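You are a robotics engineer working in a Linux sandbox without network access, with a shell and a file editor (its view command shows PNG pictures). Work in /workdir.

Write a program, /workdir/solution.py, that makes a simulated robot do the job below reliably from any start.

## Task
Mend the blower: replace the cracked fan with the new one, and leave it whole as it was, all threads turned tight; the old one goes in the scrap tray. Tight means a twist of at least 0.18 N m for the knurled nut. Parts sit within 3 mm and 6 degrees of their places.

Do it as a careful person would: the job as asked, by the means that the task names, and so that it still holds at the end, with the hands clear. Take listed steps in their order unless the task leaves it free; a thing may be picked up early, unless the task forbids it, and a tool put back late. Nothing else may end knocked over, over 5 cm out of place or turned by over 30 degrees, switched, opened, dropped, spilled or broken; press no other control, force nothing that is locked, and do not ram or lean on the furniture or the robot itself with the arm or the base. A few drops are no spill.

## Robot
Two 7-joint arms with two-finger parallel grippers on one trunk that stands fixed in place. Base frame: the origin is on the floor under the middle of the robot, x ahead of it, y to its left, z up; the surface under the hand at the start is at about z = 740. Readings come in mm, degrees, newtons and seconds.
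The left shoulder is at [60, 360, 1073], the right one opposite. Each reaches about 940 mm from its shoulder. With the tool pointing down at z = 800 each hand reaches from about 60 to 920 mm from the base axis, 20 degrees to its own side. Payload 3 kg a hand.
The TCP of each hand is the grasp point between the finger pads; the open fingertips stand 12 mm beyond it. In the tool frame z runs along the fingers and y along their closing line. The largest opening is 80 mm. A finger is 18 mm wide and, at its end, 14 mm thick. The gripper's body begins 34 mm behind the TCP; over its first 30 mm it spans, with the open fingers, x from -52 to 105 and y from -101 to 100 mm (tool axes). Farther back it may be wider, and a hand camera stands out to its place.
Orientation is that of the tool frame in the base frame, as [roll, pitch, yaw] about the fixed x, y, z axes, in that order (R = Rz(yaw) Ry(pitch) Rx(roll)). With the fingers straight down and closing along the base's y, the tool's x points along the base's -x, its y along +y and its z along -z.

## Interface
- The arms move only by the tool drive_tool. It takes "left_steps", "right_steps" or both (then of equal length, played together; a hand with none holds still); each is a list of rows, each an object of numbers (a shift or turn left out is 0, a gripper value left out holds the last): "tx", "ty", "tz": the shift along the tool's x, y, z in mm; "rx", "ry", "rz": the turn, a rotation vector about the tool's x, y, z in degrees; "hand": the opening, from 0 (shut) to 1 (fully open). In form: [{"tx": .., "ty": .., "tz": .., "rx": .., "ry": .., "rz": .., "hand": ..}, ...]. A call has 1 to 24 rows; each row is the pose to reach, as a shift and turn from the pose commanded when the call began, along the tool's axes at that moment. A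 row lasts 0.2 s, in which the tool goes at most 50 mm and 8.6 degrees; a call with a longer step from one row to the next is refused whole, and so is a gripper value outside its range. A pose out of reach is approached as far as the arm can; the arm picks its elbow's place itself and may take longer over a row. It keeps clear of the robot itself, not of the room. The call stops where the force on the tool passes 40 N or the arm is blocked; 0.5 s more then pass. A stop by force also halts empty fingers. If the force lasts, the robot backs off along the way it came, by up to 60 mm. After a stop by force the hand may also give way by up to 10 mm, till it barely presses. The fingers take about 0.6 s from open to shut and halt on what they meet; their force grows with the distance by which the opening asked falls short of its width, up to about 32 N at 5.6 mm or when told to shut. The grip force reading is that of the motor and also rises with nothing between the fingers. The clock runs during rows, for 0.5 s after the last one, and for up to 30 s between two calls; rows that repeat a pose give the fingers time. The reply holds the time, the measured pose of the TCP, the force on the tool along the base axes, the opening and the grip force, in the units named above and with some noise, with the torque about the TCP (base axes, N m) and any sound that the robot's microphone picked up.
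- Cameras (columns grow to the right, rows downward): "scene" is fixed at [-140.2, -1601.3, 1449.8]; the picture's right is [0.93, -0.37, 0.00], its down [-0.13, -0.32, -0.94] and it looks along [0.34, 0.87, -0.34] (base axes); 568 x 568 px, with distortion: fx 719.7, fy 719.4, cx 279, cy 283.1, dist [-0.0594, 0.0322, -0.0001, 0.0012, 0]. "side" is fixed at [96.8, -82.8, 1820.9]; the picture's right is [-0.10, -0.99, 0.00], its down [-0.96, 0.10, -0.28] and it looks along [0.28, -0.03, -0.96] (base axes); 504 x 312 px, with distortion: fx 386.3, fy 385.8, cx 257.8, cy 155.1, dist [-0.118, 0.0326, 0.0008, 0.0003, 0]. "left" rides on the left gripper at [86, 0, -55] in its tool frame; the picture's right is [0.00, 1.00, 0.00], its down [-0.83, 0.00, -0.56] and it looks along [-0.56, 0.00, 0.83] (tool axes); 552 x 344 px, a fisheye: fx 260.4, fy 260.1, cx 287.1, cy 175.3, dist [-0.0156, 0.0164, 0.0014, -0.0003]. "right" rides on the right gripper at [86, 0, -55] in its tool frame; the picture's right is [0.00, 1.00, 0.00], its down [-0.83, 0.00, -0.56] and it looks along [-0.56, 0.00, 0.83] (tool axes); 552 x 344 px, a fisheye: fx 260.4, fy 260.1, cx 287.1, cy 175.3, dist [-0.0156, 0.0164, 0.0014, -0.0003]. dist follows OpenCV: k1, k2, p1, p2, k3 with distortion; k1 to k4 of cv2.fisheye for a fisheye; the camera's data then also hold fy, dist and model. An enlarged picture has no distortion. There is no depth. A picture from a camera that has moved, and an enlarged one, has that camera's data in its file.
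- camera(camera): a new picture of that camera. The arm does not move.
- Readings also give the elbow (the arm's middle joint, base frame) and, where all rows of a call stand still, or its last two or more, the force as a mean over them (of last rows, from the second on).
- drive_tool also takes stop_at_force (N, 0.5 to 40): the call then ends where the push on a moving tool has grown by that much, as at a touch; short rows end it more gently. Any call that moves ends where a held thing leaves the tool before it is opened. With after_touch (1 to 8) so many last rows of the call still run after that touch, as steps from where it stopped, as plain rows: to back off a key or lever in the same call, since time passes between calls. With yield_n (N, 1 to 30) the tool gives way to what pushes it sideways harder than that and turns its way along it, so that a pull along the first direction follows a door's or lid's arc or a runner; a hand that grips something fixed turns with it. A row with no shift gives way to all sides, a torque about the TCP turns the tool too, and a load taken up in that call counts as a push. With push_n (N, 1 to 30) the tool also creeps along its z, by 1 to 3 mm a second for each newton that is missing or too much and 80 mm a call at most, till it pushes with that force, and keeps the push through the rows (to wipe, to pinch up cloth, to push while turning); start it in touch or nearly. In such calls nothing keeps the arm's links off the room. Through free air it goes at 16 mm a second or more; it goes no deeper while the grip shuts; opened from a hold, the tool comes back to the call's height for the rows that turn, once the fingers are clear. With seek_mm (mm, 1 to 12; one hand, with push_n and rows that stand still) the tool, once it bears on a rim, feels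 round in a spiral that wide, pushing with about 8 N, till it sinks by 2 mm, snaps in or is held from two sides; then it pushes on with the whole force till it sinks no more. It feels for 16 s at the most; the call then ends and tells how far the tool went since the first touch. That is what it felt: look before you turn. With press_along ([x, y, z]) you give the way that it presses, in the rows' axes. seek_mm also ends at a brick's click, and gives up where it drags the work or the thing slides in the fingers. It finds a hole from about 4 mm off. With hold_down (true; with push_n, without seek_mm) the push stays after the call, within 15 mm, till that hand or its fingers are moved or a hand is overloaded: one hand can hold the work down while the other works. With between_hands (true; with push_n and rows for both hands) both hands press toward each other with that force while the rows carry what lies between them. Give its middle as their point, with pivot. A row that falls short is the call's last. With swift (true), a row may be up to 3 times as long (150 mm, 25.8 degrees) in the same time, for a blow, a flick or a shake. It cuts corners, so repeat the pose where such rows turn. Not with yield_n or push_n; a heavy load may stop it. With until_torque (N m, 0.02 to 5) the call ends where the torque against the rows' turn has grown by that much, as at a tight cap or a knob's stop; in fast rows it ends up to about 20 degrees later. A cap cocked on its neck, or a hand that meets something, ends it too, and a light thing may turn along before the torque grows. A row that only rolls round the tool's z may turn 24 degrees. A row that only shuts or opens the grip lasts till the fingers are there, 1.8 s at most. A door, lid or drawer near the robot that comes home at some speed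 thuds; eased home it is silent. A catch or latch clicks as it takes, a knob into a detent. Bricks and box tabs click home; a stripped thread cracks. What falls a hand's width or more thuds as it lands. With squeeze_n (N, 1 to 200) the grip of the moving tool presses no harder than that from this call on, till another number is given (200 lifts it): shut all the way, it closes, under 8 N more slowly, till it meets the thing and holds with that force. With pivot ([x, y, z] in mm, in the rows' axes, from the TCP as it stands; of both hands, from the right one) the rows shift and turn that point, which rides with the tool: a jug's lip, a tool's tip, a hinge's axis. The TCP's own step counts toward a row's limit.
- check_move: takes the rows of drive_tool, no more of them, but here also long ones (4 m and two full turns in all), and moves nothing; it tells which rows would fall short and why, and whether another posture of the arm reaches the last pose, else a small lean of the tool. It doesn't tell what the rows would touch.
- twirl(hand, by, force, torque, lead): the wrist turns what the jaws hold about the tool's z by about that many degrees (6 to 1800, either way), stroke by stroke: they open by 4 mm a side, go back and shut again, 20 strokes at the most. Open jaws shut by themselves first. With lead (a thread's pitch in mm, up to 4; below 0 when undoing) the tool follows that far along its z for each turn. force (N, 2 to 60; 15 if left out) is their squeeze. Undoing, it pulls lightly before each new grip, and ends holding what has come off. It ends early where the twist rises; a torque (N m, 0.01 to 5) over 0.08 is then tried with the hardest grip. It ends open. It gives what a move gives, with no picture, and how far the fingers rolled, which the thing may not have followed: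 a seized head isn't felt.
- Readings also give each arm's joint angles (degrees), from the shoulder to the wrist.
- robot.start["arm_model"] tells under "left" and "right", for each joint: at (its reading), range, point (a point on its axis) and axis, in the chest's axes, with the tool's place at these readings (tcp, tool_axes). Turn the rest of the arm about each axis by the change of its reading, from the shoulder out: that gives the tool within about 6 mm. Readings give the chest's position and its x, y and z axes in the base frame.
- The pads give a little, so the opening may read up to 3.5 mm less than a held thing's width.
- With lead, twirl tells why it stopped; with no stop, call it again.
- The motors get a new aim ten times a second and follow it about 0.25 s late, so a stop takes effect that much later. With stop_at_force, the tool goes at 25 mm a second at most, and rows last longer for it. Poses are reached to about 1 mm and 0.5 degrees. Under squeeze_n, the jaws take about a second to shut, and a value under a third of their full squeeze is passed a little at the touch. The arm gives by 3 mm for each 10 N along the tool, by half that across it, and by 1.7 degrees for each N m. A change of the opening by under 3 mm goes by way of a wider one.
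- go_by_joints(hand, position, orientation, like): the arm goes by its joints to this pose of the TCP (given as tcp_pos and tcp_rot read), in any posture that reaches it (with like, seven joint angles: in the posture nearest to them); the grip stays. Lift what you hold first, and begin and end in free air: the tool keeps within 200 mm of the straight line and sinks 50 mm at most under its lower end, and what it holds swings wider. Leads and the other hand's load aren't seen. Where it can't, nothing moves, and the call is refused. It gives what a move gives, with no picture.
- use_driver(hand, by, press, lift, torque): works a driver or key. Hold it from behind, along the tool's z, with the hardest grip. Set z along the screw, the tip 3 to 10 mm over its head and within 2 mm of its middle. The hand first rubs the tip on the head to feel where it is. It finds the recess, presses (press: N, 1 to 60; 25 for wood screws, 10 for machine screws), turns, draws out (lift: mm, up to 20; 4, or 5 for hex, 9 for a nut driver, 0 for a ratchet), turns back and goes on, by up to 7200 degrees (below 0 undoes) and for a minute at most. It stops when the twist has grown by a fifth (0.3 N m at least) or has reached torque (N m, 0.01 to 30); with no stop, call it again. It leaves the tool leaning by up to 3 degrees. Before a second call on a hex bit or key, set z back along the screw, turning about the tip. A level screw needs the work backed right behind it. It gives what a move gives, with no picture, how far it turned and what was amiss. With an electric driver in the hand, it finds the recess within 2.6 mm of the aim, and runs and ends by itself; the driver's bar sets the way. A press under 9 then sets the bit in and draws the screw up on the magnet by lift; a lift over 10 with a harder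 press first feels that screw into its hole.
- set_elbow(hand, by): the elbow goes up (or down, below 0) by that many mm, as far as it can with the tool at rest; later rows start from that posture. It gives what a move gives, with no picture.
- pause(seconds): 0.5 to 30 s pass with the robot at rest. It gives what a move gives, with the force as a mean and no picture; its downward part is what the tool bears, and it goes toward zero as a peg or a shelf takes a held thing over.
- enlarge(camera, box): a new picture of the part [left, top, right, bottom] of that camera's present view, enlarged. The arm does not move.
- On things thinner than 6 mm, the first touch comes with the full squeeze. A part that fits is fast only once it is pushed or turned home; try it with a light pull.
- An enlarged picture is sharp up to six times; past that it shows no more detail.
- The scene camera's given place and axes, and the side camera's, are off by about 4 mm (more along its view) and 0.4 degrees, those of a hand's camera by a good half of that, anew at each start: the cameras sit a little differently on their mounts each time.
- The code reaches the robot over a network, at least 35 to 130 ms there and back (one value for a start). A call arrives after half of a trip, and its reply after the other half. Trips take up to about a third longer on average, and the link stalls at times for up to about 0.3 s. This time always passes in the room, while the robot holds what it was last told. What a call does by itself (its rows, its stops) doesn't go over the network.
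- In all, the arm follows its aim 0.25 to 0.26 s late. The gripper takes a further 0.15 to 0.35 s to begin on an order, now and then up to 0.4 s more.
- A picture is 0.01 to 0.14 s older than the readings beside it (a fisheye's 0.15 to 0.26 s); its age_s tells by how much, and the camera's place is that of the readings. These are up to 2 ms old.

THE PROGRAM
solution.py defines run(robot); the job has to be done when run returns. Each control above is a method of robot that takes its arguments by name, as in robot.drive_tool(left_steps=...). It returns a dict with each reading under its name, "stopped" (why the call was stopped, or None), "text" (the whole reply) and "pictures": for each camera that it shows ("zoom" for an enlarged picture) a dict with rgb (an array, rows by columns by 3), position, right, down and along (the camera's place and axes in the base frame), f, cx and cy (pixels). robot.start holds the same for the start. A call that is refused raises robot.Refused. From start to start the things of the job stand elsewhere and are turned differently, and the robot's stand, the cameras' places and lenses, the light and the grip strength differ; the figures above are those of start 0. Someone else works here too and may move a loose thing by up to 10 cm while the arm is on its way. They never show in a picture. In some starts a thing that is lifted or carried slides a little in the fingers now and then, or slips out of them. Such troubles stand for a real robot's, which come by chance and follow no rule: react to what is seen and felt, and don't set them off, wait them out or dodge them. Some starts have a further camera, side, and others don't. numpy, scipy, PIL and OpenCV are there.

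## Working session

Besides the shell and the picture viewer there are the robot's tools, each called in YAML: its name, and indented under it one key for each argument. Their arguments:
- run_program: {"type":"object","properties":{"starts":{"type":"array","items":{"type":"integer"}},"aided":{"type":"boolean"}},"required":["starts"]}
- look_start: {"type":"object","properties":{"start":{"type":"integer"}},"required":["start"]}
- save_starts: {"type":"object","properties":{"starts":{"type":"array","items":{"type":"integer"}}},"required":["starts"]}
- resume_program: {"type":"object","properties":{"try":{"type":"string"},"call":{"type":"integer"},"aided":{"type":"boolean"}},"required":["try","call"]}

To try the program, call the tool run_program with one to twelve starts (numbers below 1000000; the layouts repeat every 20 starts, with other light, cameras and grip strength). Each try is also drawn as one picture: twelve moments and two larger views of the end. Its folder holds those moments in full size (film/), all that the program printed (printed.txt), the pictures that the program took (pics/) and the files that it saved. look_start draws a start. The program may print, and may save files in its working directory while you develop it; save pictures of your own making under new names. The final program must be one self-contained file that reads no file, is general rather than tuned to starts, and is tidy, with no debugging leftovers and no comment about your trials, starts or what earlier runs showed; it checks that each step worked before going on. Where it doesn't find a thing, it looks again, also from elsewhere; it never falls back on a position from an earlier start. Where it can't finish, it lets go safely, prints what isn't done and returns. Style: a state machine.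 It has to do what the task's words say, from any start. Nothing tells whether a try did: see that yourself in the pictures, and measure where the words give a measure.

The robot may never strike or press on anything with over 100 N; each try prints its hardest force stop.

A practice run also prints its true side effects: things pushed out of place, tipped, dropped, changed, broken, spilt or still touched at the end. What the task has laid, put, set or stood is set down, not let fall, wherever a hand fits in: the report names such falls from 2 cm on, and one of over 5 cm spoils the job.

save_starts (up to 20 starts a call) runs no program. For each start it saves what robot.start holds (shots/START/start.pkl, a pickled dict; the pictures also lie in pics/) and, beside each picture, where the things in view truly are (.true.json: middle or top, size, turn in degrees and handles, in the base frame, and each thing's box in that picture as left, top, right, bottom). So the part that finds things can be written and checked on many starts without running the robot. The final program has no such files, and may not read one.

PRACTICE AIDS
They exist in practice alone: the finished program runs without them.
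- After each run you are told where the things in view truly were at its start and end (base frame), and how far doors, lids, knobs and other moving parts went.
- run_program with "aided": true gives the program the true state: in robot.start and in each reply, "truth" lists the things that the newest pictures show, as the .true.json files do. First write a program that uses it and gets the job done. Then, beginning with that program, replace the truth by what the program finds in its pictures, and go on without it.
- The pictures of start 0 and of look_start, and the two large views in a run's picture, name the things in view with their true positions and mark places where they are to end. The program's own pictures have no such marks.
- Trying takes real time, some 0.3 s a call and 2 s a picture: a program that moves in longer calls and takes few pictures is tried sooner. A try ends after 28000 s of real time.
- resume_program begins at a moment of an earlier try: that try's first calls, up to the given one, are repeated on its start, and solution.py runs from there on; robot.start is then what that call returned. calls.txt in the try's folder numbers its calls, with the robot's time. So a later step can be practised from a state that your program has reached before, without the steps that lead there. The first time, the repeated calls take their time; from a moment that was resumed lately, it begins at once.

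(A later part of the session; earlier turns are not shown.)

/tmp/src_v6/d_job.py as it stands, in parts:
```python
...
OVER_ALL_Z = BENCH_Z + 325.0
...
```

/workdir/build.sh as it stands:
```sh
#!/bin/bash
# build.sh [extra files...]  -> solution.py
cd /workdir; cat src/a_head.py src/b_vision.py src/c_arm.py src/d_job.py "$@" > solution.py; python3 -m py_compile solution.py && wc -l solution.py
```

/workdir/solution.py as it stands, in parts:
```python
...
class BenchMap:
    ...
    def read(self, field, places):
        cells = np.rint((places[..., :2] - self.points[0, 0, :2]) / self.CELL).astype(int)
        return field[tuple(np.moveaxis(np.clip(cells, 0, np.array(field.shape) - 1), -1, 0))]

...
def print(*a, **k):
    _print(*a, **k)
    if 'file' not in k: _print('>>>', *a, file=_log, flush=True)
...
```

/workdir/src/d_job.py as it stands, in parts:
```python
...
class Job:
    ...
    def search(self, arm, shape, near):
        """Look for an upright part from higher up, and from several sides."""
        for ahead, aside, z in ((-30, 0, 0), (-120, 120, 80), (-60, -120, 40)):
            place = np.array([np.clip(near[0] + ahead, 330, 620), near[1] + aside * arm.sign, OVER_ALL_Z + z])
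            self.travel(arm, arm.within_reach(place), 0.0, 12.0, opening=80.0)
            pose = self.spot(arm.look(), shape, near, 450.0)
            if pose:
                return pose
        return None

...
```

View /workdir/runs/052_start190/film.png

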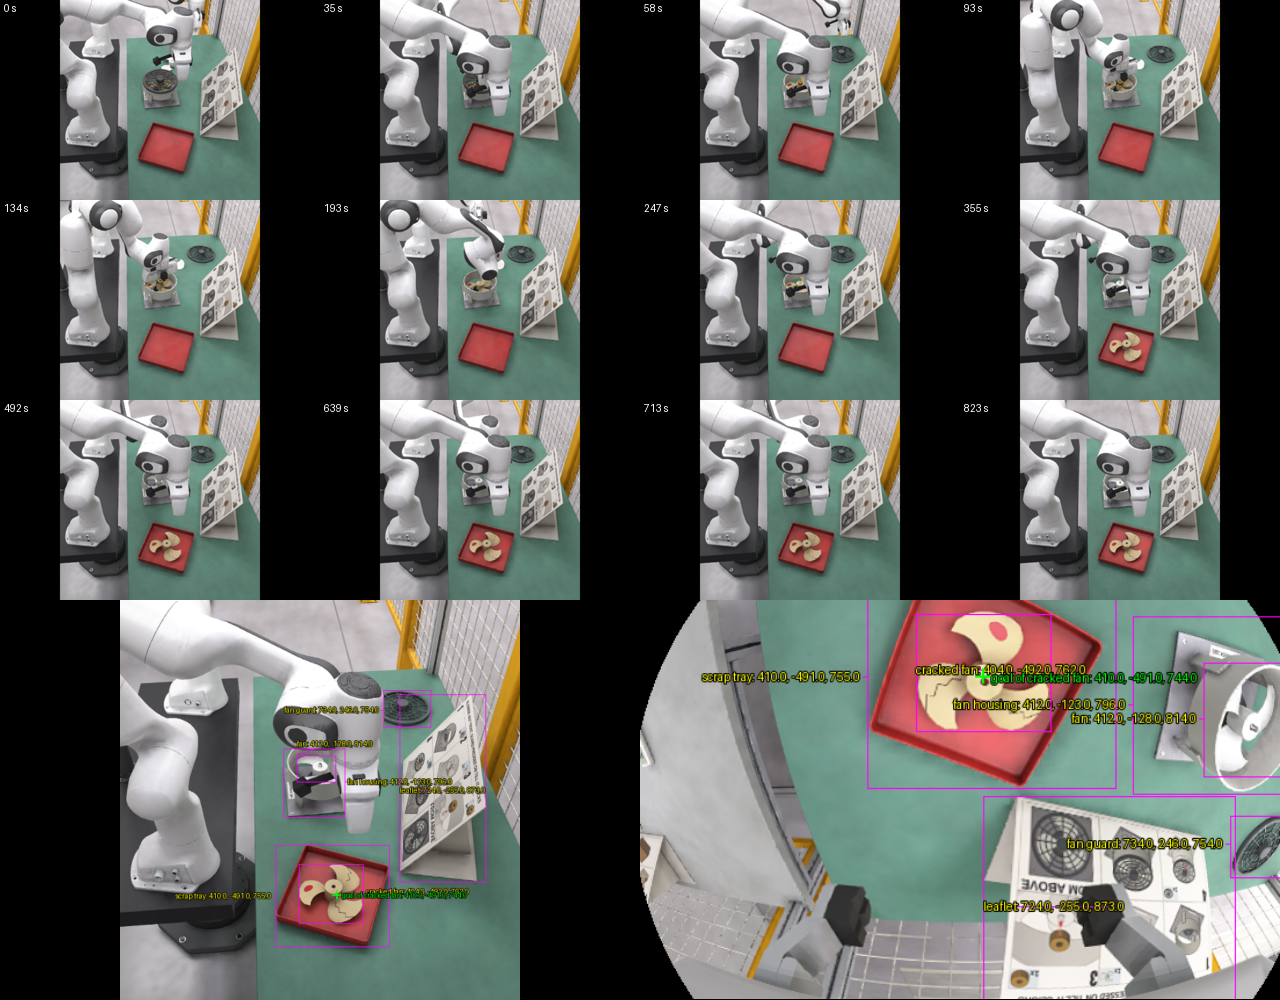

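```bash
cd /workdir; f=runs/052_start190/log.txt; sed -n '212,296p' $f | cut -c1-260
```

```text
STATE start_nut 369.3 | fan housing [ 410. -123.  852.] -87.0 0; fan [ 411. -123.  832.] 32.0 0; knurled nut [ 410. -122.  861.] -152.0 180; fan guard [734. 246. 769.] -88.0 0; cracked fan [ 408. -489.  780.] -85.0 0 | mounts [1.87, -0.18, 0.55, -0.28, 0.12, 0
   371.0 l drive n11 {'stop_at_force': 4.0} [410.2, -122.4, 856.1] [-179.8, 0.0, -134.2] F [-0.1, -2.9, -2.0] T 0.02 w 29.3 32.4 J [36, 27, 18, 117, -13, 37, 109] stops so far: 1, the hardest at 40 N | stopped in row 5 (left hand): the force on the tool change
   375.1 l drive n13 {'push_n': 4.0, 'until_torque': 0.15} [409.8, -121.5, 846.5] [-179.8, -0.3, -64.6] F [-0.6, -0.3, 4.8] T 0.03 w 29.3 32.3 J [-2, 49, 60, 114, -56, 52, -156] stops so far: 1, the hardest at 40 N
STATE turn_nut_over 375.1 | fan housing [ 410. -122.  852.] -87.0 0; fan [ 409. -123.  832.] -21.0 0; knurled nut [ 410. -122.  846.] -82.0 180; fan guard [734. 246. 769.] -88.0 0; cracked fan [ 408. -489.  780.] -85.0 0 | mounts [1.87, -0.18, 0.55, -0.28, 0.1
>>> The nut is upside down; turning it over.
   377.1 l drive n7 {'stop_at_force': 10.0} [410.0, -120.7, 875.8] [-179.8, -0.3, -64.2] F [0.4, 0.2, -1.0] T 0.0 w 29.3 32.1 J [-4, 46, 64, 114, -53, 54, -157] stops so far: 1, the hardest at 40 N
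   380.1 l drive n11  [409.9, -121.1, 876.2] [179.9, 0.2, 89.5] F [-0.5, 0.5, -0.4] T 0.02 w 29.3 32.2 J [15, 30, 40, 117, -28, 43, -18] stops so far: 1, the hardest at 40 N
   380.9 l drive n1  [410.3, -121.4, 877.5] [179.9, -0.3, 90.6] F [-0.5, -0.1, -1.3] T -0.04 w 29.3 31.8 J [16, 30, 40, 116, -28, 43, -17] stops so far: 1, the hardest at 40 N
   382.4 l set_e n0 {'by': 150.0} [410.0, -121.8, 877.8] [179.8, -0.2, 90.6] F [0.0, -0.7, -0.5] T -0.01 w 29.3 32.4 J [40, 24, 14, 117, -10, 40, -29] stops so far: 1, the hardest at 40 N
   384.6 l drive n8  [410.8, -118.8, 1064.4] [-179.8, 0.1, 90.6] F [0.3, -0.2, -1.3] T -0.05 w 29.3 32.2 J [37, 9, 18, 109, -3, 63, -34] stops so far: 1, the hardest at 40 N
   387.3 l drive n10  [430.0, 148.7, 1064.8] [-179.8, 0.0, 90.6] F [-0.5, 0.4, -1.3] T -0.03 w 29.3 32.1 J [28, -20, 1, 141, 1, 59, -60] stops so far: 1, the hardest at 40 N
   390.5 r drive n13  [430.7, -150.0, 1065.2] [-179.9, 0.0, 179.9] F [0.6, 0.2, 0.3] T -0.01 w 47.0 0.0 J [12, -22, 17, 141, 7, 60, 24] stops so far: 1, the hardest at 40 N
   395.1 l drive n23  [430.6, 148.2, 1064.6] [-179.6, 71.5, 90.4] F [-0.3, 0.6, 0.2] T -0.04 w 0.0 24.9 J [50, -26, -41, 154, 72, 57, -129] heard: thud, thud | stops so far: 1, the hardest at 40 N | stopped in row 20 (left hand): the held thing left the tool; 
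>>> Could not start the nut on its thread: the nut has left the fingers.
STATE recover 395.1 | fan housing [ 410. -122.  852.] -87.0 0; fan [ 409. -123.  832.] -21.0 0; knurled nut [ 226. -288.   29.] 175.0 11; fan guard [734. 246. 769.] -88.0 0; cracked fan [ 408. -489.  780.] -85.0 0 | mounts [1.87, -0.18, 0.55, -0.28, 0.12, 0.03
   395.9 r drive n1 {'stop_at_force': 15.0} [429.5, -150.0, 1065.3] [-179.9, 0.0, 179.9] F [-0.6, -0.4, 0.4] T -0.02 w 47.0 0.0 J [12, -22, 17, 142, 7, 60, 24] stops so far: 1, the hardest at 40 N
   396.7 r drive n1  [429.5, -150.0, 1065.3] [-179.9, 0.0, 179.9] F [-0.6, -0.6, 0.1] T 0.02 w 47.0 0.0 J [12, -22, 17, 142, 7, 60, 24] stops so far: 1, the hardest at 40 N
   397.5 l drive n1 {'stop_at_force': 15.0} [430.3, 149.8, 1065.0] [-179.7, 71.4, 90.4] F [0.4, 0.3, -0.3] T -0.01 w 0.0 25.3 J [50, -26, -41, 154, 72, 57, -129] stops so far: 1, the hardest at 40 N
   401.8 l drive n18  [430.6, 150.5, 1064.7] [-179.9, -0.1, 90.0] F [-0.1, 0.2, -0.3] T 0.0 w 0.0 24.3 J [28, -20, 2, 141, 1, 59, -61] stops so far: 1, the hardest at 40 N
   405.0 r drive n13  [430.5, -500.2, 1063.0] [179.9, 0.1, 180.0] F [0.7, -0.7, -0.3] T -0.01 w 79.9 0.1 J [-7, -27, -13, 146, -7, 60, -15] stops so far: 1, the hardest at 40 N
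   406.4 l drive n4  [429.7, 150.5, 1064.6] [-179.8, 0.0, -179.4] F [-0.1, -0.5, 0.6] T -0.01 w 0.0 25.3 J [14, -22, 14, 142, 6, 59, 25] stops so far: 1, the hardest at 40 N
   407.9 l drive n4  [405.6, 149.2, 986.2] [179.8, -0.2, 179.6] F [-0.8, -0.4, 0.5] T 0.03 w 79.6 0.0 J [15, -18, 16, 151, 7, 47, 26] stops so far: 1, the hardest at 40 N
  FIND v28 nut none
   409.6 l drive n4  [405.6, 147.9, 985.7] [179.9, -0.1, 89.6] F [0.2, -0.8, -0.6] T 0.0 w 79.6 0.0 J [28, -18, 4, 151, 1, 46, -60] stops so far: 1, the hardest at 40 N
   410.9 l drive n3  [430.1, 173.3, 985.5] [180.0, -0.1, 90.0] F [-0.2, 0.5, -0.6] T 0.0 w 79.6 0.1 J [26, -16, 1, 150, 0, 46, -63] stops so far: 1, the hardest at 40 N
  FIND v30 nut none
   412.6 l drive n4  [429.7, 173.6, 985.3] [179.9, 0.2, -0.3] F [-0.8, 0.0, -0.4] T 0.0 w 79.6 0.0 J [37, -16, -11, 150, -4, 46, -151] stops so far: 1, the hardest at 40 N
   413.9 l drive n3  [455.3, 148.8, 985.1] [-179.9, 0.0, 0.8] F [0.3, 0.2, 0.9] T 0.01 w 79.6 0.1 J [38, -10, -10, 144, -3, 46, -149] stops so far: 1, the hardest at 40 N
  FIND v32 nut none
  LOOSE [28, 30, 32] [280.4 148.4 760. ] dir -90 sup 0.00 [241.0, -349.0, 7.0] -143.0 180 [30.0, 29.0, 14.0]
   417.1 l drive n8  [456.1, 148.6, 984.4] [-180.0, 0.1, -179.8] F [0.2, -0.1, 0.0] T 0.0 w 79.6 0.1 J [21, -10, 7, 144, 2, 46, 27] stops so far: 1, the hardest at 40 N
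   418.7 l drive n5  [400.0, 147.7, 1064.8] [179.9, -11.9, 179.6] F [0.2, -0.1, -0.2] T -0.02 w 79.6 0.0 J [26, -19, 4, 138, 7, 72, 26] stops so far: 1, the hardest at 40 N
  FIND v34 nut none
   420.9 l drive n6  [348.2, 263.3, 1144.1] [-179.9, -12.2, 180.0] F [0.8, -0.9, 0.1] T 0.01 w 79.6 0.0 J [20, -39, -3, 142, 2, 88, 18] stops so far: 1, the hardest at 40 N
  FIND v35 nut none
   423.7 l drive n9  [372.4, 28.0, 1104.2] [179.7, -11.9, -179.9] F [0.5, 0.4, -0.2] T -0.01 w 79.6 0.1 J [28, -12, 14, 126, 11, 76, 38] stops so far: 1, the hardest at 40 N
  FIND v36 nut [571.4 547.4 754. ] sup 0.78 err [330.4 896.4 740. ] tilt 180 yaw -143.0
  FIND v36 nut none
STATE free_nut 423.7 | fan housing [ 410. -122.  852.] -87.0 0; fan [ 409. -123.  832.] -21.0 0; knurled nut [ 241. -349.   14.] -143.0 180; fan guard [734. 246. 769.] -88.0 0; cracked fan [ 408. -489.  780.] -85.0 0 | mounts [1.87, -0.18, 0.55, -0.28, 0.12, 0
   428.3 l drive n17  [429.4, 500.0, 1064.9] [-179.8, -0.3, 180.0] F [0.1, -0.1, 0.1] T 0.0 w 79.6 0.1 J [6, -29, -24, 146, -13, 62, -10] stops so far: 1, the hardest at 40 N
   432.0 r drive n15  [385.2, -122.8, 906.6] [179.9, 0.1, 180.0] F [-0.2, -0.2, 0.7] T -0.01 w 79.9 0.1 J [15, -8, 22, 156, 6, 32, 32] stops so far: 1, the hardest at 40 N
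  MEASURE v37 housing [ 409.4 -122.4  852. ] axis [0. 0.] sup 0.77 intool [-24.1   0.3  54.7] err [-0.6 -0.4 -0. ] tilt 0 yaw -87.0
   433.7 r drive n4  [385.2, -124.0, 987.1] [-179.8, -0.1, -180.0] F [0.5, -0.4, 0.8] T -0.01 w 79.9 0.2 J [17, -19, 20, 152, 9, 47, 29] stops so far: 1, the hardest at 40 N
  BASE v38 4
   435.5 r drive n5  [402.6, -32.7, 912.1] [179.8, 0.1, -176.1] F [-0.1, -0.2, 0.2] T 0.0 w 79.9 0.1 J [17, 3, 26, 142, -2, 35, 41] stops so far: 1, the hardest at 40 N
   436.8 r drive n3  [402.3, -33.6, 871.6] [-179.8, -0.2, -175.8] F [0.8, -0.3, 0.0] T -0.03 w 30.3 0.0 J [18, 9, 25, 142, -8, 30, 45] stops so far: 1, the hardest at 40 N
   439.0 r drive n8 {'stop_at_force': 6.0} [403.5, -31.5, 841.6] [-179.8, -0.2, -175.8] F [0.3, -0.2, 0.4] T 0.02 w 30.3 0.0 J [20, 14, 22, 142, -12, 26, 48] stops so far: 1, the hardest at 40 N
   439.8 r drive n1  [403.8, -32.4, 842.1] [179.7, 0.0, -176.2] F [0.4, -0.5, 0.6] T 0.0 w 30.3 0.0 J [19, 14, 23, 142, -12, 25, 48] stops so far: 1, the hardest at 40 N
   440.7 r drive n1  [402.6, -33.4, 842.1] [-179.7, -0.2, -175.7] F [-0.2, 0.9, -0.1] T 0.0 w 30.3 0.2 J [19, 14, 22, 142, -12, 26, 48] stops so far: 1, the hardest at 40 N
   441.9 r drive n1  [402.6, -33.5, 842.1] [-179.9, -0.1, -175.4] F [-0.2, 0.9, -0.4] T 0.28 w 5.0 31.6 J [19, 14, 23, 142, -12, 26, 48] stops so far: 1, the hardest at 40 N
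   448.5 r drive n20 {'stop_at_force': 25.0} [408.8, -142.3, 939.3] [140.6, 0.7, -175.8] F [-3.2, 2.8, -0.5] T 0.01 w 5.0 31.7 J [0, -12, 22, 156, 70, 45, -38] stops so far: 1, the hardest at 40 N
   450.9 r drive n9 {'stop_at_force': 20.0} [407.4, -123.2, 938.2] [141.0, 0.5, -175.7] F [0.3, -0.7, -6.8] T 0.03 w 5.0 32.3 J [2, -11, 24, 155, 71, 43, -36] stops so far: 1, the hardest at 40 N
   456.0 r drive n22  [402.0, -11.6, 845.5] [179.3, -0.3, -176.0] F [-0.8, -1.2, -6.8] T -0.08 w 4.8 32.3 J [22, 15, 22, 140, -11, 26, 49] stops so far: 1, the hardest at 40 N
   457.2 r drive n1  [401.7, -10.7, 846.5] [179.3, -0.1, -175.7] F [-0.2, -0.3, 0.7] T 0.0 w 29.4 0.0 J [22, 15, 22, 140, -11, 26, 49] stops so far: 1, the hardest at 40 N
   458.4 r drive n3  [400.6, -11.4, 875.2] [179.8, -0.2, -175.7] F [0.4, -0.1, -0.5] T -0.01 w 29.4 0.0 J [21, 10, 24, 140, -8, 31, 47] stops so far: 1, the hardest at 40 N
   459.7 r drive n3  [401.0, -10.3, 913.4] [179.9, 0.2, -175.6] F [-0.1, 0.4, 0.0] T -0.02 w 29.4 0.0 J [20, 5, 25, 140, -4, 36, 44] stops so far: 1, the hardest at 40 N
   461.8 r drive n5  [384.2, -101.3, 906.6] [-179.9, 0.2, -180.0] F [0.1, -0.3, -0.6] T 0.02 w 80.0 0.0 J [17, -6, 22, 153, 4, 32, 36] stops so far: 1, the hardest at 40 N
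  MEASURE v39 housing [407.  -99.4 851.9] axis [0. 0.] sup 0.77 intool [-22.6   2.   54.8] err [-0.   0.6 -0.1] tilt 0 yaw -88.0
STATE recover 461.8 | fan housing [ 407. -100.  852.] -88.0 0; fan [ 407. -100.  832.] -22.0 0; knurled nut [ 241. -349.   14.] -143.0 180; fan guard [734. 246. 769.] -88.0 0; cracked fan [ 408. -489.  780.] -85.0 0 | mounts [1.87, -0.18, 0.55, -0.28, 0.12, 0.
   462.9 r drive n1  [384.2, -101.3, 911.1] [180.0, -0.3, -180.0] F [-0.1, 0.5, 0.1] T -0.01 w 80.0 0.0 J [18, -6, 22, 153, 5, 33, 35] stops so far: 1, the hardest at 40 N
   466.8 r drive n16  [429.0, -500.9, 1066.7] [-179.8, 0.0, 179.9] F [0.1, -0.5, 0.2] T 0.0 w 80.0 0.0 J [-7, -27, -13, 146, -7, 60, -15] stops so far: 1, the hardest at 40 N
   468.0 l set_e n0 {'by': 150.0} [429.7, 499.6, 1064.7] [-179.8, -0.3, 180.0] F [1.2, -0.5, 0.1] T 0.0 w 79.6 0.0 J [-7, -27, -13, 146, -6, 61, -16] stops so far: 1, the hardest at 40 N
   473.4 l drive n24  [391.8, -218.6, 984.7] [179.8, 0.1, 179.9] F [0.0, 0.0, -0.1] T 0.04 w 79.6 0.0 J [33, 29, 32, 96, -17, 60, 70] stops so far: 1, the hardest at 40 N
   474.2 l drive n1  [391.7, -221.4, 985.1] [179.9, 0.1, 179.9] F [0.1, -0.2, -0.1] T 0.0 w 79.6 0.1 J [33, 29, 32, 95, -18, 60, 71] stops so far: 1, the hardest at 40 N
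  FIND v40 nut none
  FIND v40 nut none
   476.0 l drive n4  [392.2, -220.2, 984.6] [179.6, 0.1, 89.5] F [0.3, -0.2, 0.2] T 0.01 w 79.6 0.2 J [21, 34, 47, 95, -28, 62, -14] stops so far: 1, the hardest at 40 N
   477.2 l drive n3  [416.9, -197.3, 986.2] [-179.8, 0.1, 90.4] F [0.9, 0.0, 0.0] T -0.01 w 79.6 0.1 J [18, 33, 47, 97, -27, 62, -16] stops so far: 1, the hardest at 40 N
  FIND v42 nut none
  FIND v42 nut none
   479.0 l drive n4  [416.2, -197.4, 985.2] [180.0, 0.3, -0.2] F [0.6, 0.3, -0.2] T 0.01 w 79.6 0.1 J [8, 42, 62, 96, -39, 67, -100] stops so far: 1, the hardest at 40 N
   480.3 l drive n3  [441.9, -222.9, 984.7] [180.0, -0.1, 0.3] F [0.3, 0.0, 0.1] T 0.02 w 79.6 0.1 J [14, 46, 58, 86, -41, 71, -102] stops so far: 1, the hardest at 40 N
  FIND v44 nut none
  FIND v44 nut none
  LOOSE [40, 42, 44] [ 426.  -370.6  860. ] dir 20 sup 0.01 [241.0, -349.0, 7.0] -143.0 180 [30.0, 29.0, 14.0]
   483.4 l drive n8  [441.4, -222.2, 985.2] [-180.0, -0.1, -179.3] F [0.1, -0.5, -0.2] T -0.02 w 79.6 0.0 J [33, 34, 30, 88, -18, 63, 68] stops so far: 1, the hardest at 40 N
   485.1 l drive n5  [386.6, -223.1, 1064.0] [180.0, -11.8, 179.4] F [-0.3, 0.2, -0.2] T 0.06 w 79.6 0.0 J [31, 30, 36, 83, -7, 78, 64] stops so far: 1, the hardest at 40 N
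  FIND v46 nut none
   487.4 l drive n7  [330.7, -101.7, 1145.7] [-180.0, -11.9, -180.0] F [0.7, 0.1, 0.6] T -0.05 w 79.6 0.0 J [19, -1, 37, 107, 10, 80, 53] stops so far: 1, the hardest at 40 N
  FIND v47 nut none
   489.8 l drive n9  [344.1, -267.2, 1114.6] [179.9, -11.9, -180.0] F [-0.2, 0.3, 1.2] T 0.03 w 79.6 0.0 J [38, 34, 37, 70, -8, 86, 71] stops so far: 1, the hardest at 40 N
>>> Could not start the nut on its thread: the left hand fell short of its aim.
STATE recover 489.8 | fan housing [ 407. -100.  852.] -88.0 0; fan [ 407. -100.  832.] -22.0 0; knurled nut [ 241. -349.   14.] -143.0 180; fan guard [734. 246. 769.] -88.0 0; cracked fan [ 408. -489.  780.] -85.0 0 | mounts [1.87, -0.18, 0.55, -0.28, 0.12, 0.
   491.6 l drive n6  [391.6, -220.3, 986.4] [-179.9, -0.5, 179.8] F [-0.4, 0.2, 0.6] T -0.04 w 79.6 0.1 J [32, 30, 34, 96, -18, 61, 71] stops so far: 1, the hardest at 40 N
  FIND v48 nut none
```

```bash
cd /workdir; python3 - <<'E'
p='src/d_job.py'; s=open(p).read()
old="""            place = np.array([np.clip(near[0] + ahead, 330, 620), near[1] + aside * arm.sign, OVER_ALL_Z + z])
"""
new="""            outward = max(near[1] * arm.sign + aside, -150.0)
            place = np.array([np.clip(near[0] + ahead, 330, 620), outward * arm.sign, OVER_ALL_Z + z])
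"""
assert s.count(old)==1
open(p,'w').write(s.replace(old,new))
E
./build.sh
python3 - <<'E'
import ast,re,collections
src=open('/workdir/solution.py').read()
t=ast.parse(src)
words=collections.Counter(re.findall(r'[A-Za-z_][A-Za-z_0-9]*',src))
defs=set()
for n in ast.walk(t):
    if isinstance(n,(ast.FunctionDef,ast.ClassDef)): defs.add(n.name)
    if isinstance(n,ast.Name) and isinstance(n.ctx,ast.Store): defs.add(n.id)
    if isinstance(n,ast.Attribute) and isinstance(n.ctx,ast.Store): defs.add(n.attr)
    if isinstance(n,ast.alias): defs.add(n.asname or n.name)
    if isinstance(n,ast.arg): defs.add(n.arg)
print('used once only:',[d for d in defs if words[d]<2])
# unused locals / args per function
for f in ast.walk(t):
    if isinstance(f,ast.FunctionDef):
        st={n.id for n in ast.walk(f) if isinstance(n,ast.Name) and isinstance(n.ctx,ast.Store)}|{a.arg for a in f.args.args}
        ld={n.id for n in ast.walk(f) if isinstance(n,ast.Name) and isinstance(n.ctx,ast.Load)}
        u=st-ld-{'_','self'}
        if u: print(f.name,u)
print(max(map(len,src.split('\n'))))
print(re.findall(r'(?i).*(?:truth|open\(|pickle|trial|start \d).*',src))
E
```

```text
1472 solution.py
used once only: []
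120
['        top, axis, trial_mount = unpack(values)', '        return np.concatenate([((pixels - view.project(points, trial_mount)) * across).sum(1)[found]']
```

run_program:
  starts: [601,602,603,604,605,606,607,608,609,610,611,612]

```text
start 601: the program ran to its end; ended at 435 s after 273 calls; force stops 1, the hardest at 40 N; side effects: none; picture: runs/053_start601/film.png
truly, at the start (base frame, mm): fan housing middle [445.0, 58.0, 796.0], turned -61.0 degrees; fan middle [509.0, 408.0, 758.0], turned 29.0 degrees; knurled nut middle [445.0, 58.0, 839.0], turned -61.0 degrees; fan guard middle [445.0, 58.0, 858.0], turned -61.0 degrees; cracked fan middle [442.0, 54.0, 814.0], turned -61.0 degrees; scrap top [466.0, -334.0, 744.0], turned -119.0 degrees; leaflet middle [797.0, -60.0, 873.0], turned -96.0 degrees; scrap tray middle [466.0, -334.0, 755.0], turned -119.0 degrees
truly, at the end (base frame, mm): fan housing middle [441.0, 59.0, 796.0], turned -60.0 degrees; fan middle [439.0, 55.0, 814.0], turned -55.0 degrees; knurled nut middle [441.0, 59.0, 839.0], turned 54.0 degrees; fan guard middle [441.0, 59.0, 858.0], turned -58.0 degrees; cracked fan middle [463.0, -339.0, 762.0], turned -60.0 degrees; scrap top [466.0, -334.0, 744.0], turned -119.0 degrees; scrap tray middle [466.0, -334.0, 755.0], turned -119.0 degrees
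The blower is mended.

start 602: the program ran to its end; ended at 490 s after 292 calls; force stops 0; side effects: none; picture: runs/053_start602/film.png
truly, at the start (base frame, mm): fan housing middle [433.0, 16.0, 796.0], turned -44.0 degrees; fan middle [531.0, 382.0, 758.0], turned 10.0 degrees; knurled nut middle [433.0, 16.0, 839.0], turned -44.0 degrees; fan guard middle [433.0, 16.0, 858.0], turned -44.0 degrees; cracked fan middle [432.0, 11.0, 814.0], turned -44.0 degrees; scrap top [456.0, -294.0, 744.0], turned -90.0 degrees; leaflet middle [733.0, 23.0, 873.0], turned -83.0 degrees; scrap tray middle [456.0, -294.0, 755.0], turned -90.0 degrees
truly, at the end (base frame, mm): fan housing middle [433.0, 15.0, 796.0], turned -43.0 degrees; fan middle [430.0, 10.0, 814.0], turned -51.0 degrees; knurled nut middle [433.0, 15.0, 839.0], turned -129.0 degrees; fan guard middle [433.0, 15.0, 858.0], turned -44.0 degrees; cracked fan middle [454.0, -299.0, 762.0], turned -43.0 degrees; scrap top [456.0, -294.0, 744.0], turned -90.0 degrees; scrap tray middle [456.0, -294.0, 755.0], turned -90.0 degrees
Could not bring the nut to the shaft: the nut has left the fingers.
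Could not bring the nut to the shaft: the right hand was stopped: stopped in row 1 (right hand): the held thing left the tool; the commanded pose is now the measured one.
The blower is mended.

start 603: the program ran to its end; ended at 467 s after 268 calls; force stops 0; side effects: none; picture: runs/053_start603/film.png
truly, at the start (base frame, mm): fan housing middle [635.0, -44.0, 796.0], turned -66.0 degrees; fan middle [691.0, 288.0, 758.0], turned 170.0 degrees; knurled nut middle [635.0, -44.0, 839.0], turned -66.0 degrees; fan guard middle [635.0, -44.0, 858.0], turned -66.0 degrees; cracked fan middle [632.0, -48.0, 814.0], turned -66.0 degrees; scrap top [503.0, -382.0, 744.0], turned -93.0 degrees; scrap tray middle [503.0, -382.0, 755.0], turned -93.0 degrees; leaflet middle [925.0, -106.0, 873.0], turned -86.0 degrees
truly, at the end (base frame, mm): fan housing middle [633.0, -44.0, 796.0], turned -65.0 degrees; fan middle [631.0, -39.0, 814.0], turned -180.0 degrees; knurled nut middle [633.0, -44.0, 839.0], turned 60.0 degrees; fan guard middle [633.0, -44.0, 858.0], turned -66.0 degrees; cracked fan middle [497.0, -386.0, 762.0], turned -71.0 degrees; scrap top [503.0, -382.0, 744.0], turned -93.0 degrees; scrap tray middle [503.0, -382.0, 755.0], turned -93.0 degrees
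The blower is mended.

start 604: the program ran to its end; ended at 458 s after 297 calls; force stops 0; side effects: none; picture: runs/053_start604/film.png
truly, at the start (base frame, mm): fan housing middle [520.0, 113.0, 796.0], turned -67.0 degrees; fan middle [438.0, 379.0, 758.0], turned -21.0 degrees; knurled nut middle [520.0, 113.0, 839.0], turned -67.0 degrees; fan guard middle [520.0, 113.0, 858.0], turned -67.0 degrees; cracked fan middle [516.0, 109.0, 814.0], turned -67.0 degrees; scrap top [443.0, -267.0, 744.0], turned -105.0 degrees; leaflet middle [790.0, -59.0, 873.0], turned -89.0 degrees; scrap tray middle [443.0, -267.0, 755.0], turned -105.0 degrees
truly, at the end (base frame, mm): fan housing middle [519.0, 111.0, 796.0], turned -68.0 degrees; fan middle [515.0, 107.0, 814.0], turned -70.0 degrees; knurled nut middle [519.0, 111.0, 839.0], turned 77.0 degrees; fan guard middle [519.0, 111.0, 858.0], turned -67.0 degrees; cracked fan middle [437.0, -271.0, 762.0], turned -67.0 degrees; scrap top [443.0, -267.0, 744.0], turned -105.0 degrees; scrap tray middle [443.0, -267.0, 755.0], turned -105.0 degrees
Could not bring the guard to the housing: the guard has left the fingers.
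The blower is mended.

start 605: the program ran to its end; ended at 431 s after 248 calls; force stops 0; side effects: none; picture: runs/053_start605/film.png
truly, at the start (base frame, mm): fan housing middle [443.0, -81.0, 796.0], turned -141.0 degrees; fan middle [606.0, 186.0, 758.0], turned -96.0 degrees; knurled nut middle [443.0, -81.0, 839.0], turned -141.0 degrees; fan guard middle [443.0, -81.0, 858.0], turned -141.0 degrees; cracked fan middle [439.0, -79.0, 814.0], turned -141.0 degrees; scrap top [478.0, -397.0, 744.0], turned -123.0 degrees; scrap tray middle [478.0, -397.0, 755.0], turned -123.0 degrees; leaflet middle [769.0, -158.0, 873.0], turned -91.0 degrees
truly, at the end (base frame, mm): fan housing middle [443.0, -84.0, 796.0], turned -140.0 degrees; fan middle [438.0, -82.0, 814.0], turned -142.0 degrees; knurled nut middle [443.0, -84.0, 839.0], turned -29.0 degrees; fan guard middle [443.0, -84.0, 858.0], turned -140.0 degrees; cracked fan middle [468.0, -396.0, 762.0], turned -143.0 degrees; scrap top [478.0, -397.0, 744.0], turned -123.0 degrees; scrap tray middle [478.0, -397.0, 755.0], turned -123.0 degrees
The blower is mended.

start 606: the program ran to its end; ended at 595 s after 365 calls; force stops 0; side effects: none; picture: runs/053_start606/film.png
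truly, at the start (base frame, mm): fan housing middle [441.0, -133.0, 796.0], turned -93.0 degrees; fan middle [453.0, 202.0, 758.0], turned -10.0 degrees; knurled nut middle [441.0, -133.0, 839.0], turned -93.0 degrees; fan guard middle [441.0, -133.0, 858.0], turned -93.0 degrees; cracked fan middle [436.0, -135.0, 814.0], turned -93.0 degrees; scrap top [437.0, -418.0, 744.0], turned -75.0 degrees; scrap tray middle [437.0, -418.0, 755.0], turned -75.0 degrees; leaflet middle [776.0, -195.0, 873.0], turned -100.0 degrees
truly, at the end (base frame, mm): fan housing middle [440.0, -131.0, 796.0], turned -92.0 degrees; fan middle [435.0, -133.0, 814.0], turned -91.0 degrees; knurled nut middle [440.0, -131.0, 839.0], turned 62.0 degrees; fan guard middle [440.0, -131.0, 858.0], turned -92.0 degrees; cracked fan middle [436.0, -417.0, 762.0], turned -94.0 degrees; scrap top [437.0, -418.0, 744.0], turned -75.0 degrees; scrap tray middle [437.0, -418.0, 755.0], turned -75.0 degrees
Could not lay the nut aside: the nut has left the fingers.
Could not lay the cracked fan in the scrap tray: the cracked fan has left the fingers.
Could not bring the new fan to the shaft: the new fan has left the fingers.
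Could not bring the guard to the housing: the guard has left the fingers.
The blower is mended.

start 607: the program ran to its end; ended at 445 s after 263 calls; force stops 0; side effects: none; picture: runs/053_start607/film.png
truly, at the start (base frame, mm): fan housing middle [519.0, -190.0, 796.0], turned -73.0 degrees; fan middle [491.0, 80.0, 758.0], turned 165.0 degrees; knurled nut middle [519.0, -190.0, 839.0], turned -73.0 degrees; fan guard middle [519.0, -190.0, 858.0], turned -73.0 degrees; cracked fan middle [515.0, -194.0, 814.0], turned -73.0 degrees; scrap top [534.0, -455.0, 744.0], turned -93.0 degrees; scrap tray middle [534.0, -455.0, 755.0], turned -93.0 degrees
truly, at the end (base frame, mm): fan housing middle [517.0, -187.0, 796.0], turned -73.0 degrees; fan middle [516.0, -181.0, 814.0], turned 168.0 degrees; knurled nut middle [517.0, -187.0, 839.0], turned 70.0 degrees; fan guard middle [517.0, -187.0, 858.0], turned -74.0 degrees; cracked fan middle [530.0, -458.0, 762.0], turned -72.0 degrees; scrap top [534.0, -455.0, 744.0], turned -93.0 degrees; scrap tray middle [534.0, -455.0, 755.0], turned -93.0 degrees
The blower is mended.

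start 608: the program ran to its end; ended at 454 s after 262 calls; force stops 0; side effects: none; picture: runs/053_start608/film.png
truly, at the start (base frame, mm): fan housing middle [544.0, 31.0, 796.0], turned -93.0 degrees; fan middle [685.0, 448.0, 758.0], turned -124.0 degrees; knurled nut middle [544.0, 31.0, 839.0], turned -93.0 degrees; fan guard middle [544.0, 31.0, 858.0], turned -93.0 degrees; cracked fan middle [539.0, 29.0, 814.0], turned -93.0 degrees; scrap top [621.0, -260.0, 744.0], turned -82.0 degrees; scrap tray middle [621.0, -260.0, 755.0], turned -82.0 degrees
truly, at the end (base frame, mm): fan housing middle [542.0, 28.0, 796.0], turned -94.0 degrees; fan middle [543.0, 33.0, 814.0], turned 147.0 degrees; knurled nut middle [542.0, 28.0, 839.0], turned 14.0 degrees; fan guard middle [542.0, 28.0, 858.0], turned -95.0 degrees; cracked fan middle [614.0, -259.0, 762.0], turned -93.0 degrees; scrap top [621.0, -260.0, 744.0], turned -82.0 degrees; scrap tray middle [621.0, -260.0, 755.0], turned -82.0 degrees
The blower is mended.

start 609: the program ran to its end; ended at 453 s after 252 calls; force stops 0; side effects: none; picture: runs/053_start609/film.png
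truly, at the start (base frame, mm): fan housing middle [411.0, -46.0, 796.0], turned -107.0 degrees; fan middle [461.0, 323.0, 758.0], turned -152.0 degrees; knurled nut middle [411.0, -46.0, 839.0], turned -107.0 degrees; fan guard middle [411.0, -46.0, 858.0], turned -107.0 degrees; cracked fan middle [406.0, -47.0, 814.0], turned -107.0 degrees; scrap top [398.0, -344.0, 744.0], turned -66.0 degrees; leaflet middle [715.0, -1.0, 873.0], turned -99.0 degrees; scrap tray middle [398.0, -344.0, 755.0], turned -66.0 degrees
truly, at the end (base frame, mm): fan housing middle [411.0, -44.0, 796.0], turned -106.0 degrees; fan middle [412.0, -38.0, 814.0], turned 142.0 degrees; knurled nut middle [411.0, -44.0, 839.0], turned 40.0 degrees; fan guard middle [411.0, -44.0, 858.0], turned -105.0 degrees; cracked fan middle [393.0, -349.0, 762.0], turned -106.0 degrees; scrap top [398.0, -344.0, 744.0], turned -66.0 degrees; scrap tray middle [398.0, -344.0, 755.0], turned -66.0 degrees
The blower is mended.

start 610: the program ran to its end; ended at 454 s after 253 calls; force stops 0; side effects: none; picture: runs/053_start610/film.png
truly, at the start (base frame, mm): fan housing middle [412.0, -124.0, 796.0], turned -87.0 degrees; fan middle [521.0, 149.0, 758.0], turned 88.0 degrees; knurled nut middle [412.0, -124.0, 839.0], turned -87.0 degrees; fan guard middle [412.0, -124.0, 858.0], turned -87.0 degrees; cracked fan middle [408.0, -126.0, 814.0], turned -87.0 degrees; scrap top [410.0, -491.0, 744.0], turned -114.0 degrees; scrap tray middle [410.0, -491.0, 755.0], turned -114.0 degrees; leaflet middle [724.0, -255.0, 873.0], turned -103.0 degrees
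truly, at the end (base frame, mm): fan housing middle [414.0, -124.0, 796.0], turned -87.0 degrees; fan middle [418.0, -127.0, 814.0], turned 32.0 degrees; knurled nut middle [414.0, -124.0, 839.0], turned 57.0 degrees; fan guard middle [414.0, -124.0, 858.0], turned -88.0 degrees; cracked fan middle [407.0, -495.0, 762.0], turned -86.0 degrees; scrap top [410.0, -491.0, 744.0], turned -114.0 degrees; scrap tray middle [410.0, -491.0, 755.0], turned -114.0 degrees
The blower is mended.

start 611: the program ran to its end; ended at 461 s after 271 calls; force stops 0; side effects: none; picture: runs/053_start611/film.png
truly, at the start (base frame, mm): fan housing middle [441.0, -37.0, 796.0], turned -93.0 degrees; fan middle [417.0, 242.0, 758.0], turned 14.0 degrees; knurled nut middle [441.0, -37.0, 839.0], turned -93.0 degrees; fan guard middle [441.0, -37.0, 858.0], turned -93.0 degrees; cracked fan middle [436.0, -40.0, 814.0], turned -93.0 degrees; scrap top [408.0, -332.0, 744.0], turned -94.0 degrees; scrap tray middle [408.0, -332.0, 755.0], turned -94.0 degrees; leaflet middle [731.0, -66.0, 873.0], turned -99.0 degrees
truly, at the end (base frame, mm): fan housing middle [443.0, -34.0, 796.0], turned -91.0 degrees; fan middle [447.0, -37.0, 814.0], turned 29.0 degrees; knurled nut middle [443.0, -34.0, 839.0], turned 12.0 degrees; fan guard middle [443.0, -34.0, 858.0], turned -92.0 degrees; cracked fan middle [403.0, -330.0, 762.0], turned -92.0 degrees; scrap top [408.0, -332.0, 744.0], turned -94.0 degrees; scrap tray middle [408.0, -332.0, 755.0], turned -94.0 degrees
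The blower is mended.

start 612: the program ran to its end; ended at 553 s after 346 calls; force stops 0; side effects: none; picture: runs/053_start612/film.png
truly, at the start (base frame, mm): fan housing middle [448.0, -40.0, 796.0], turned -90.0 degrees; fan middle [602.0, 271.0, 758.0], turned -109.0 degrees; knurled nut middle [448.0, -40.0, 839.0], turned -90.0 degrees; fan guard middle [448.0, -40.0, 858.0], turned -90.0 degrees; cracked fan middle [443.0, -42.0, 814.0], turned -90.0 degrees; scrap top [412.0, -332.0, 744.0], turned -92.0 degrees; leaflet middle [706.0, -97.0, 873.0], turned -95.0 degrees; scrap tray middle [412.0, -332.0, 755.0], turned -92.0 degrees
truly, at the end (base frame, mm): fan housing middle [445.0, -41.0, 796.0], turned -89.0 degrees; fan middle [441.0, -44.0, 814.0], turned -89.0 degrees; knurled nut middle [445.0, -41.0, 839.0], turned 45.0 degrees; fan guard middle [445.0, -41.0, 858.0], turned -90.0 degrees; cracked fan middle [411.0, -332.0, 762.0], turned -89.0 degrees; scrap top [412.0, -332.0, 744.0], turned -92.0 degrees; scrap tray middle [412.0, -332.0, 755.0], turned -92.0 degrees
Could not bring the new fan to the shaft: the new fan has left the fingers.
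Could not bring the new fan to the shaft: the new fan has left the fingers.
Could not pick up the nut: the fingers shut to 0 mm, which is not the nut.
The blower is mended.
```

View /workdir/runs/053_start606/film.png

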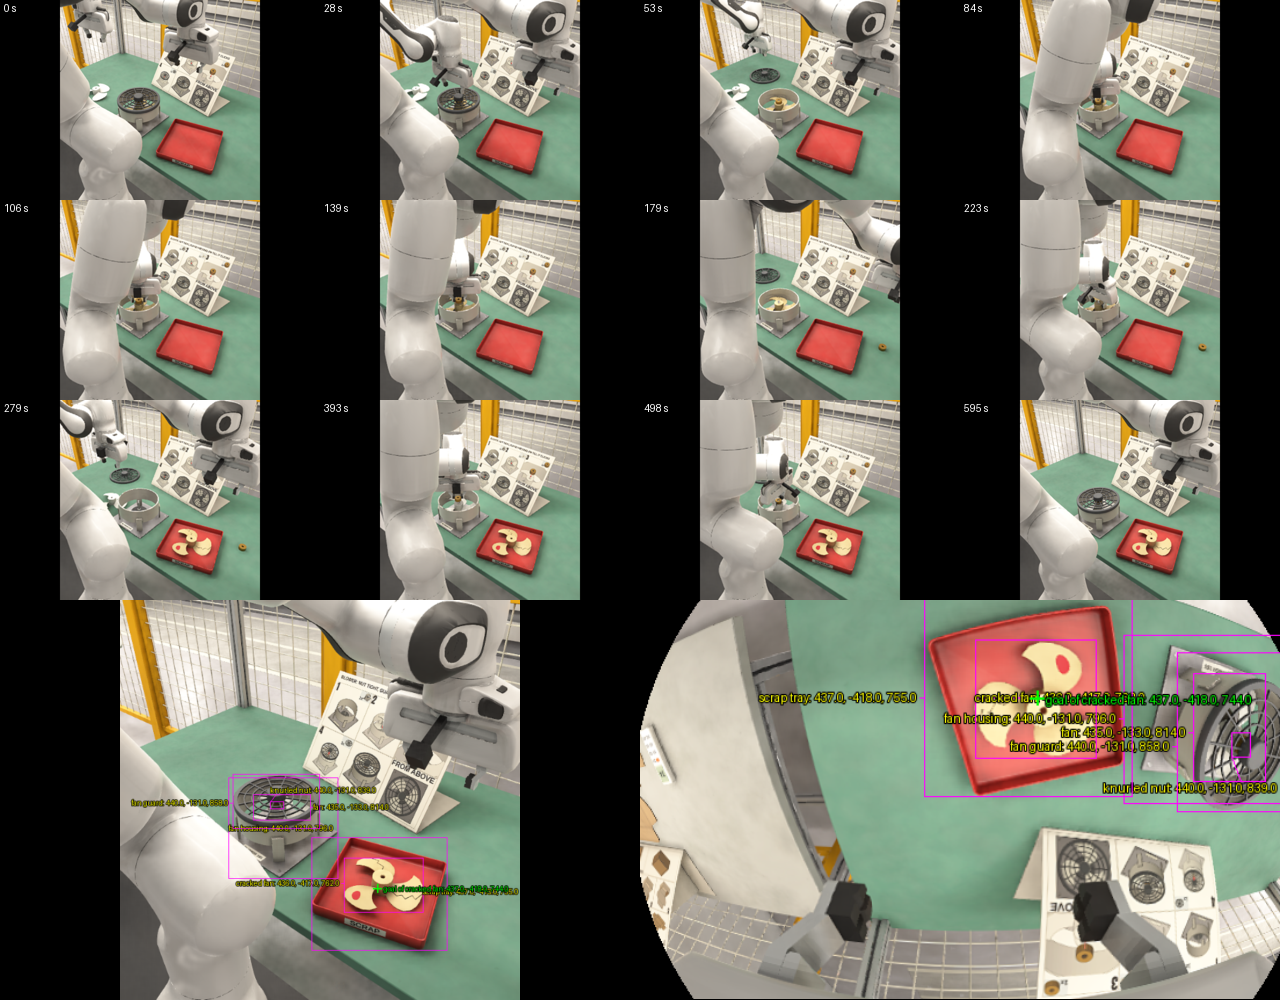

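```bash
cd /workdir; cp solution.py /tmp/final_v2.py; ls runs/053_start601; grep -n -i "stop" runs/053_start601/calls.txt | grep -v stop_at_force | cut -c1-250 | head; sed -n 25,50p runs/053_start601/calls.txt | cut -c1-200
```

```text
calls.txt
film
film.png
pics
printed.txt
solution.py
25 34.4 s drive_tool
26 35.7 s drive_tool
27 39.9 s drive_tool
28 41.8 s drive_tool
29 45.1 s drive_tool
30 46.0 s drive_tool
31 47.2 s drive_tool
32 48.4 s drive_tool
33 48.4 s enlarge
34 50.0 s drive_tool
35 53.1 s drive_tool
36 57.9 s drive_tool
37 57.9 s camera
38 60.1 s drive_tool
39 61.2 s drive_tool
40 61.3 s enlarge
41 63.1 s drive_tool
42 64.5 s drive_tool
43 64.5 s enlarge
44 66.3 s drive_tool
45 67.7 s drive_tool
46 67.7 s enlarge
47 68.9 s drive_tool
48 68.9 s enlarge
49 69.1 s camera
50 70.3 s drive_tool
```

```bash
cd /workdir; ./build.sh dev/hooks.py
```

```text
1550 solution.py
```

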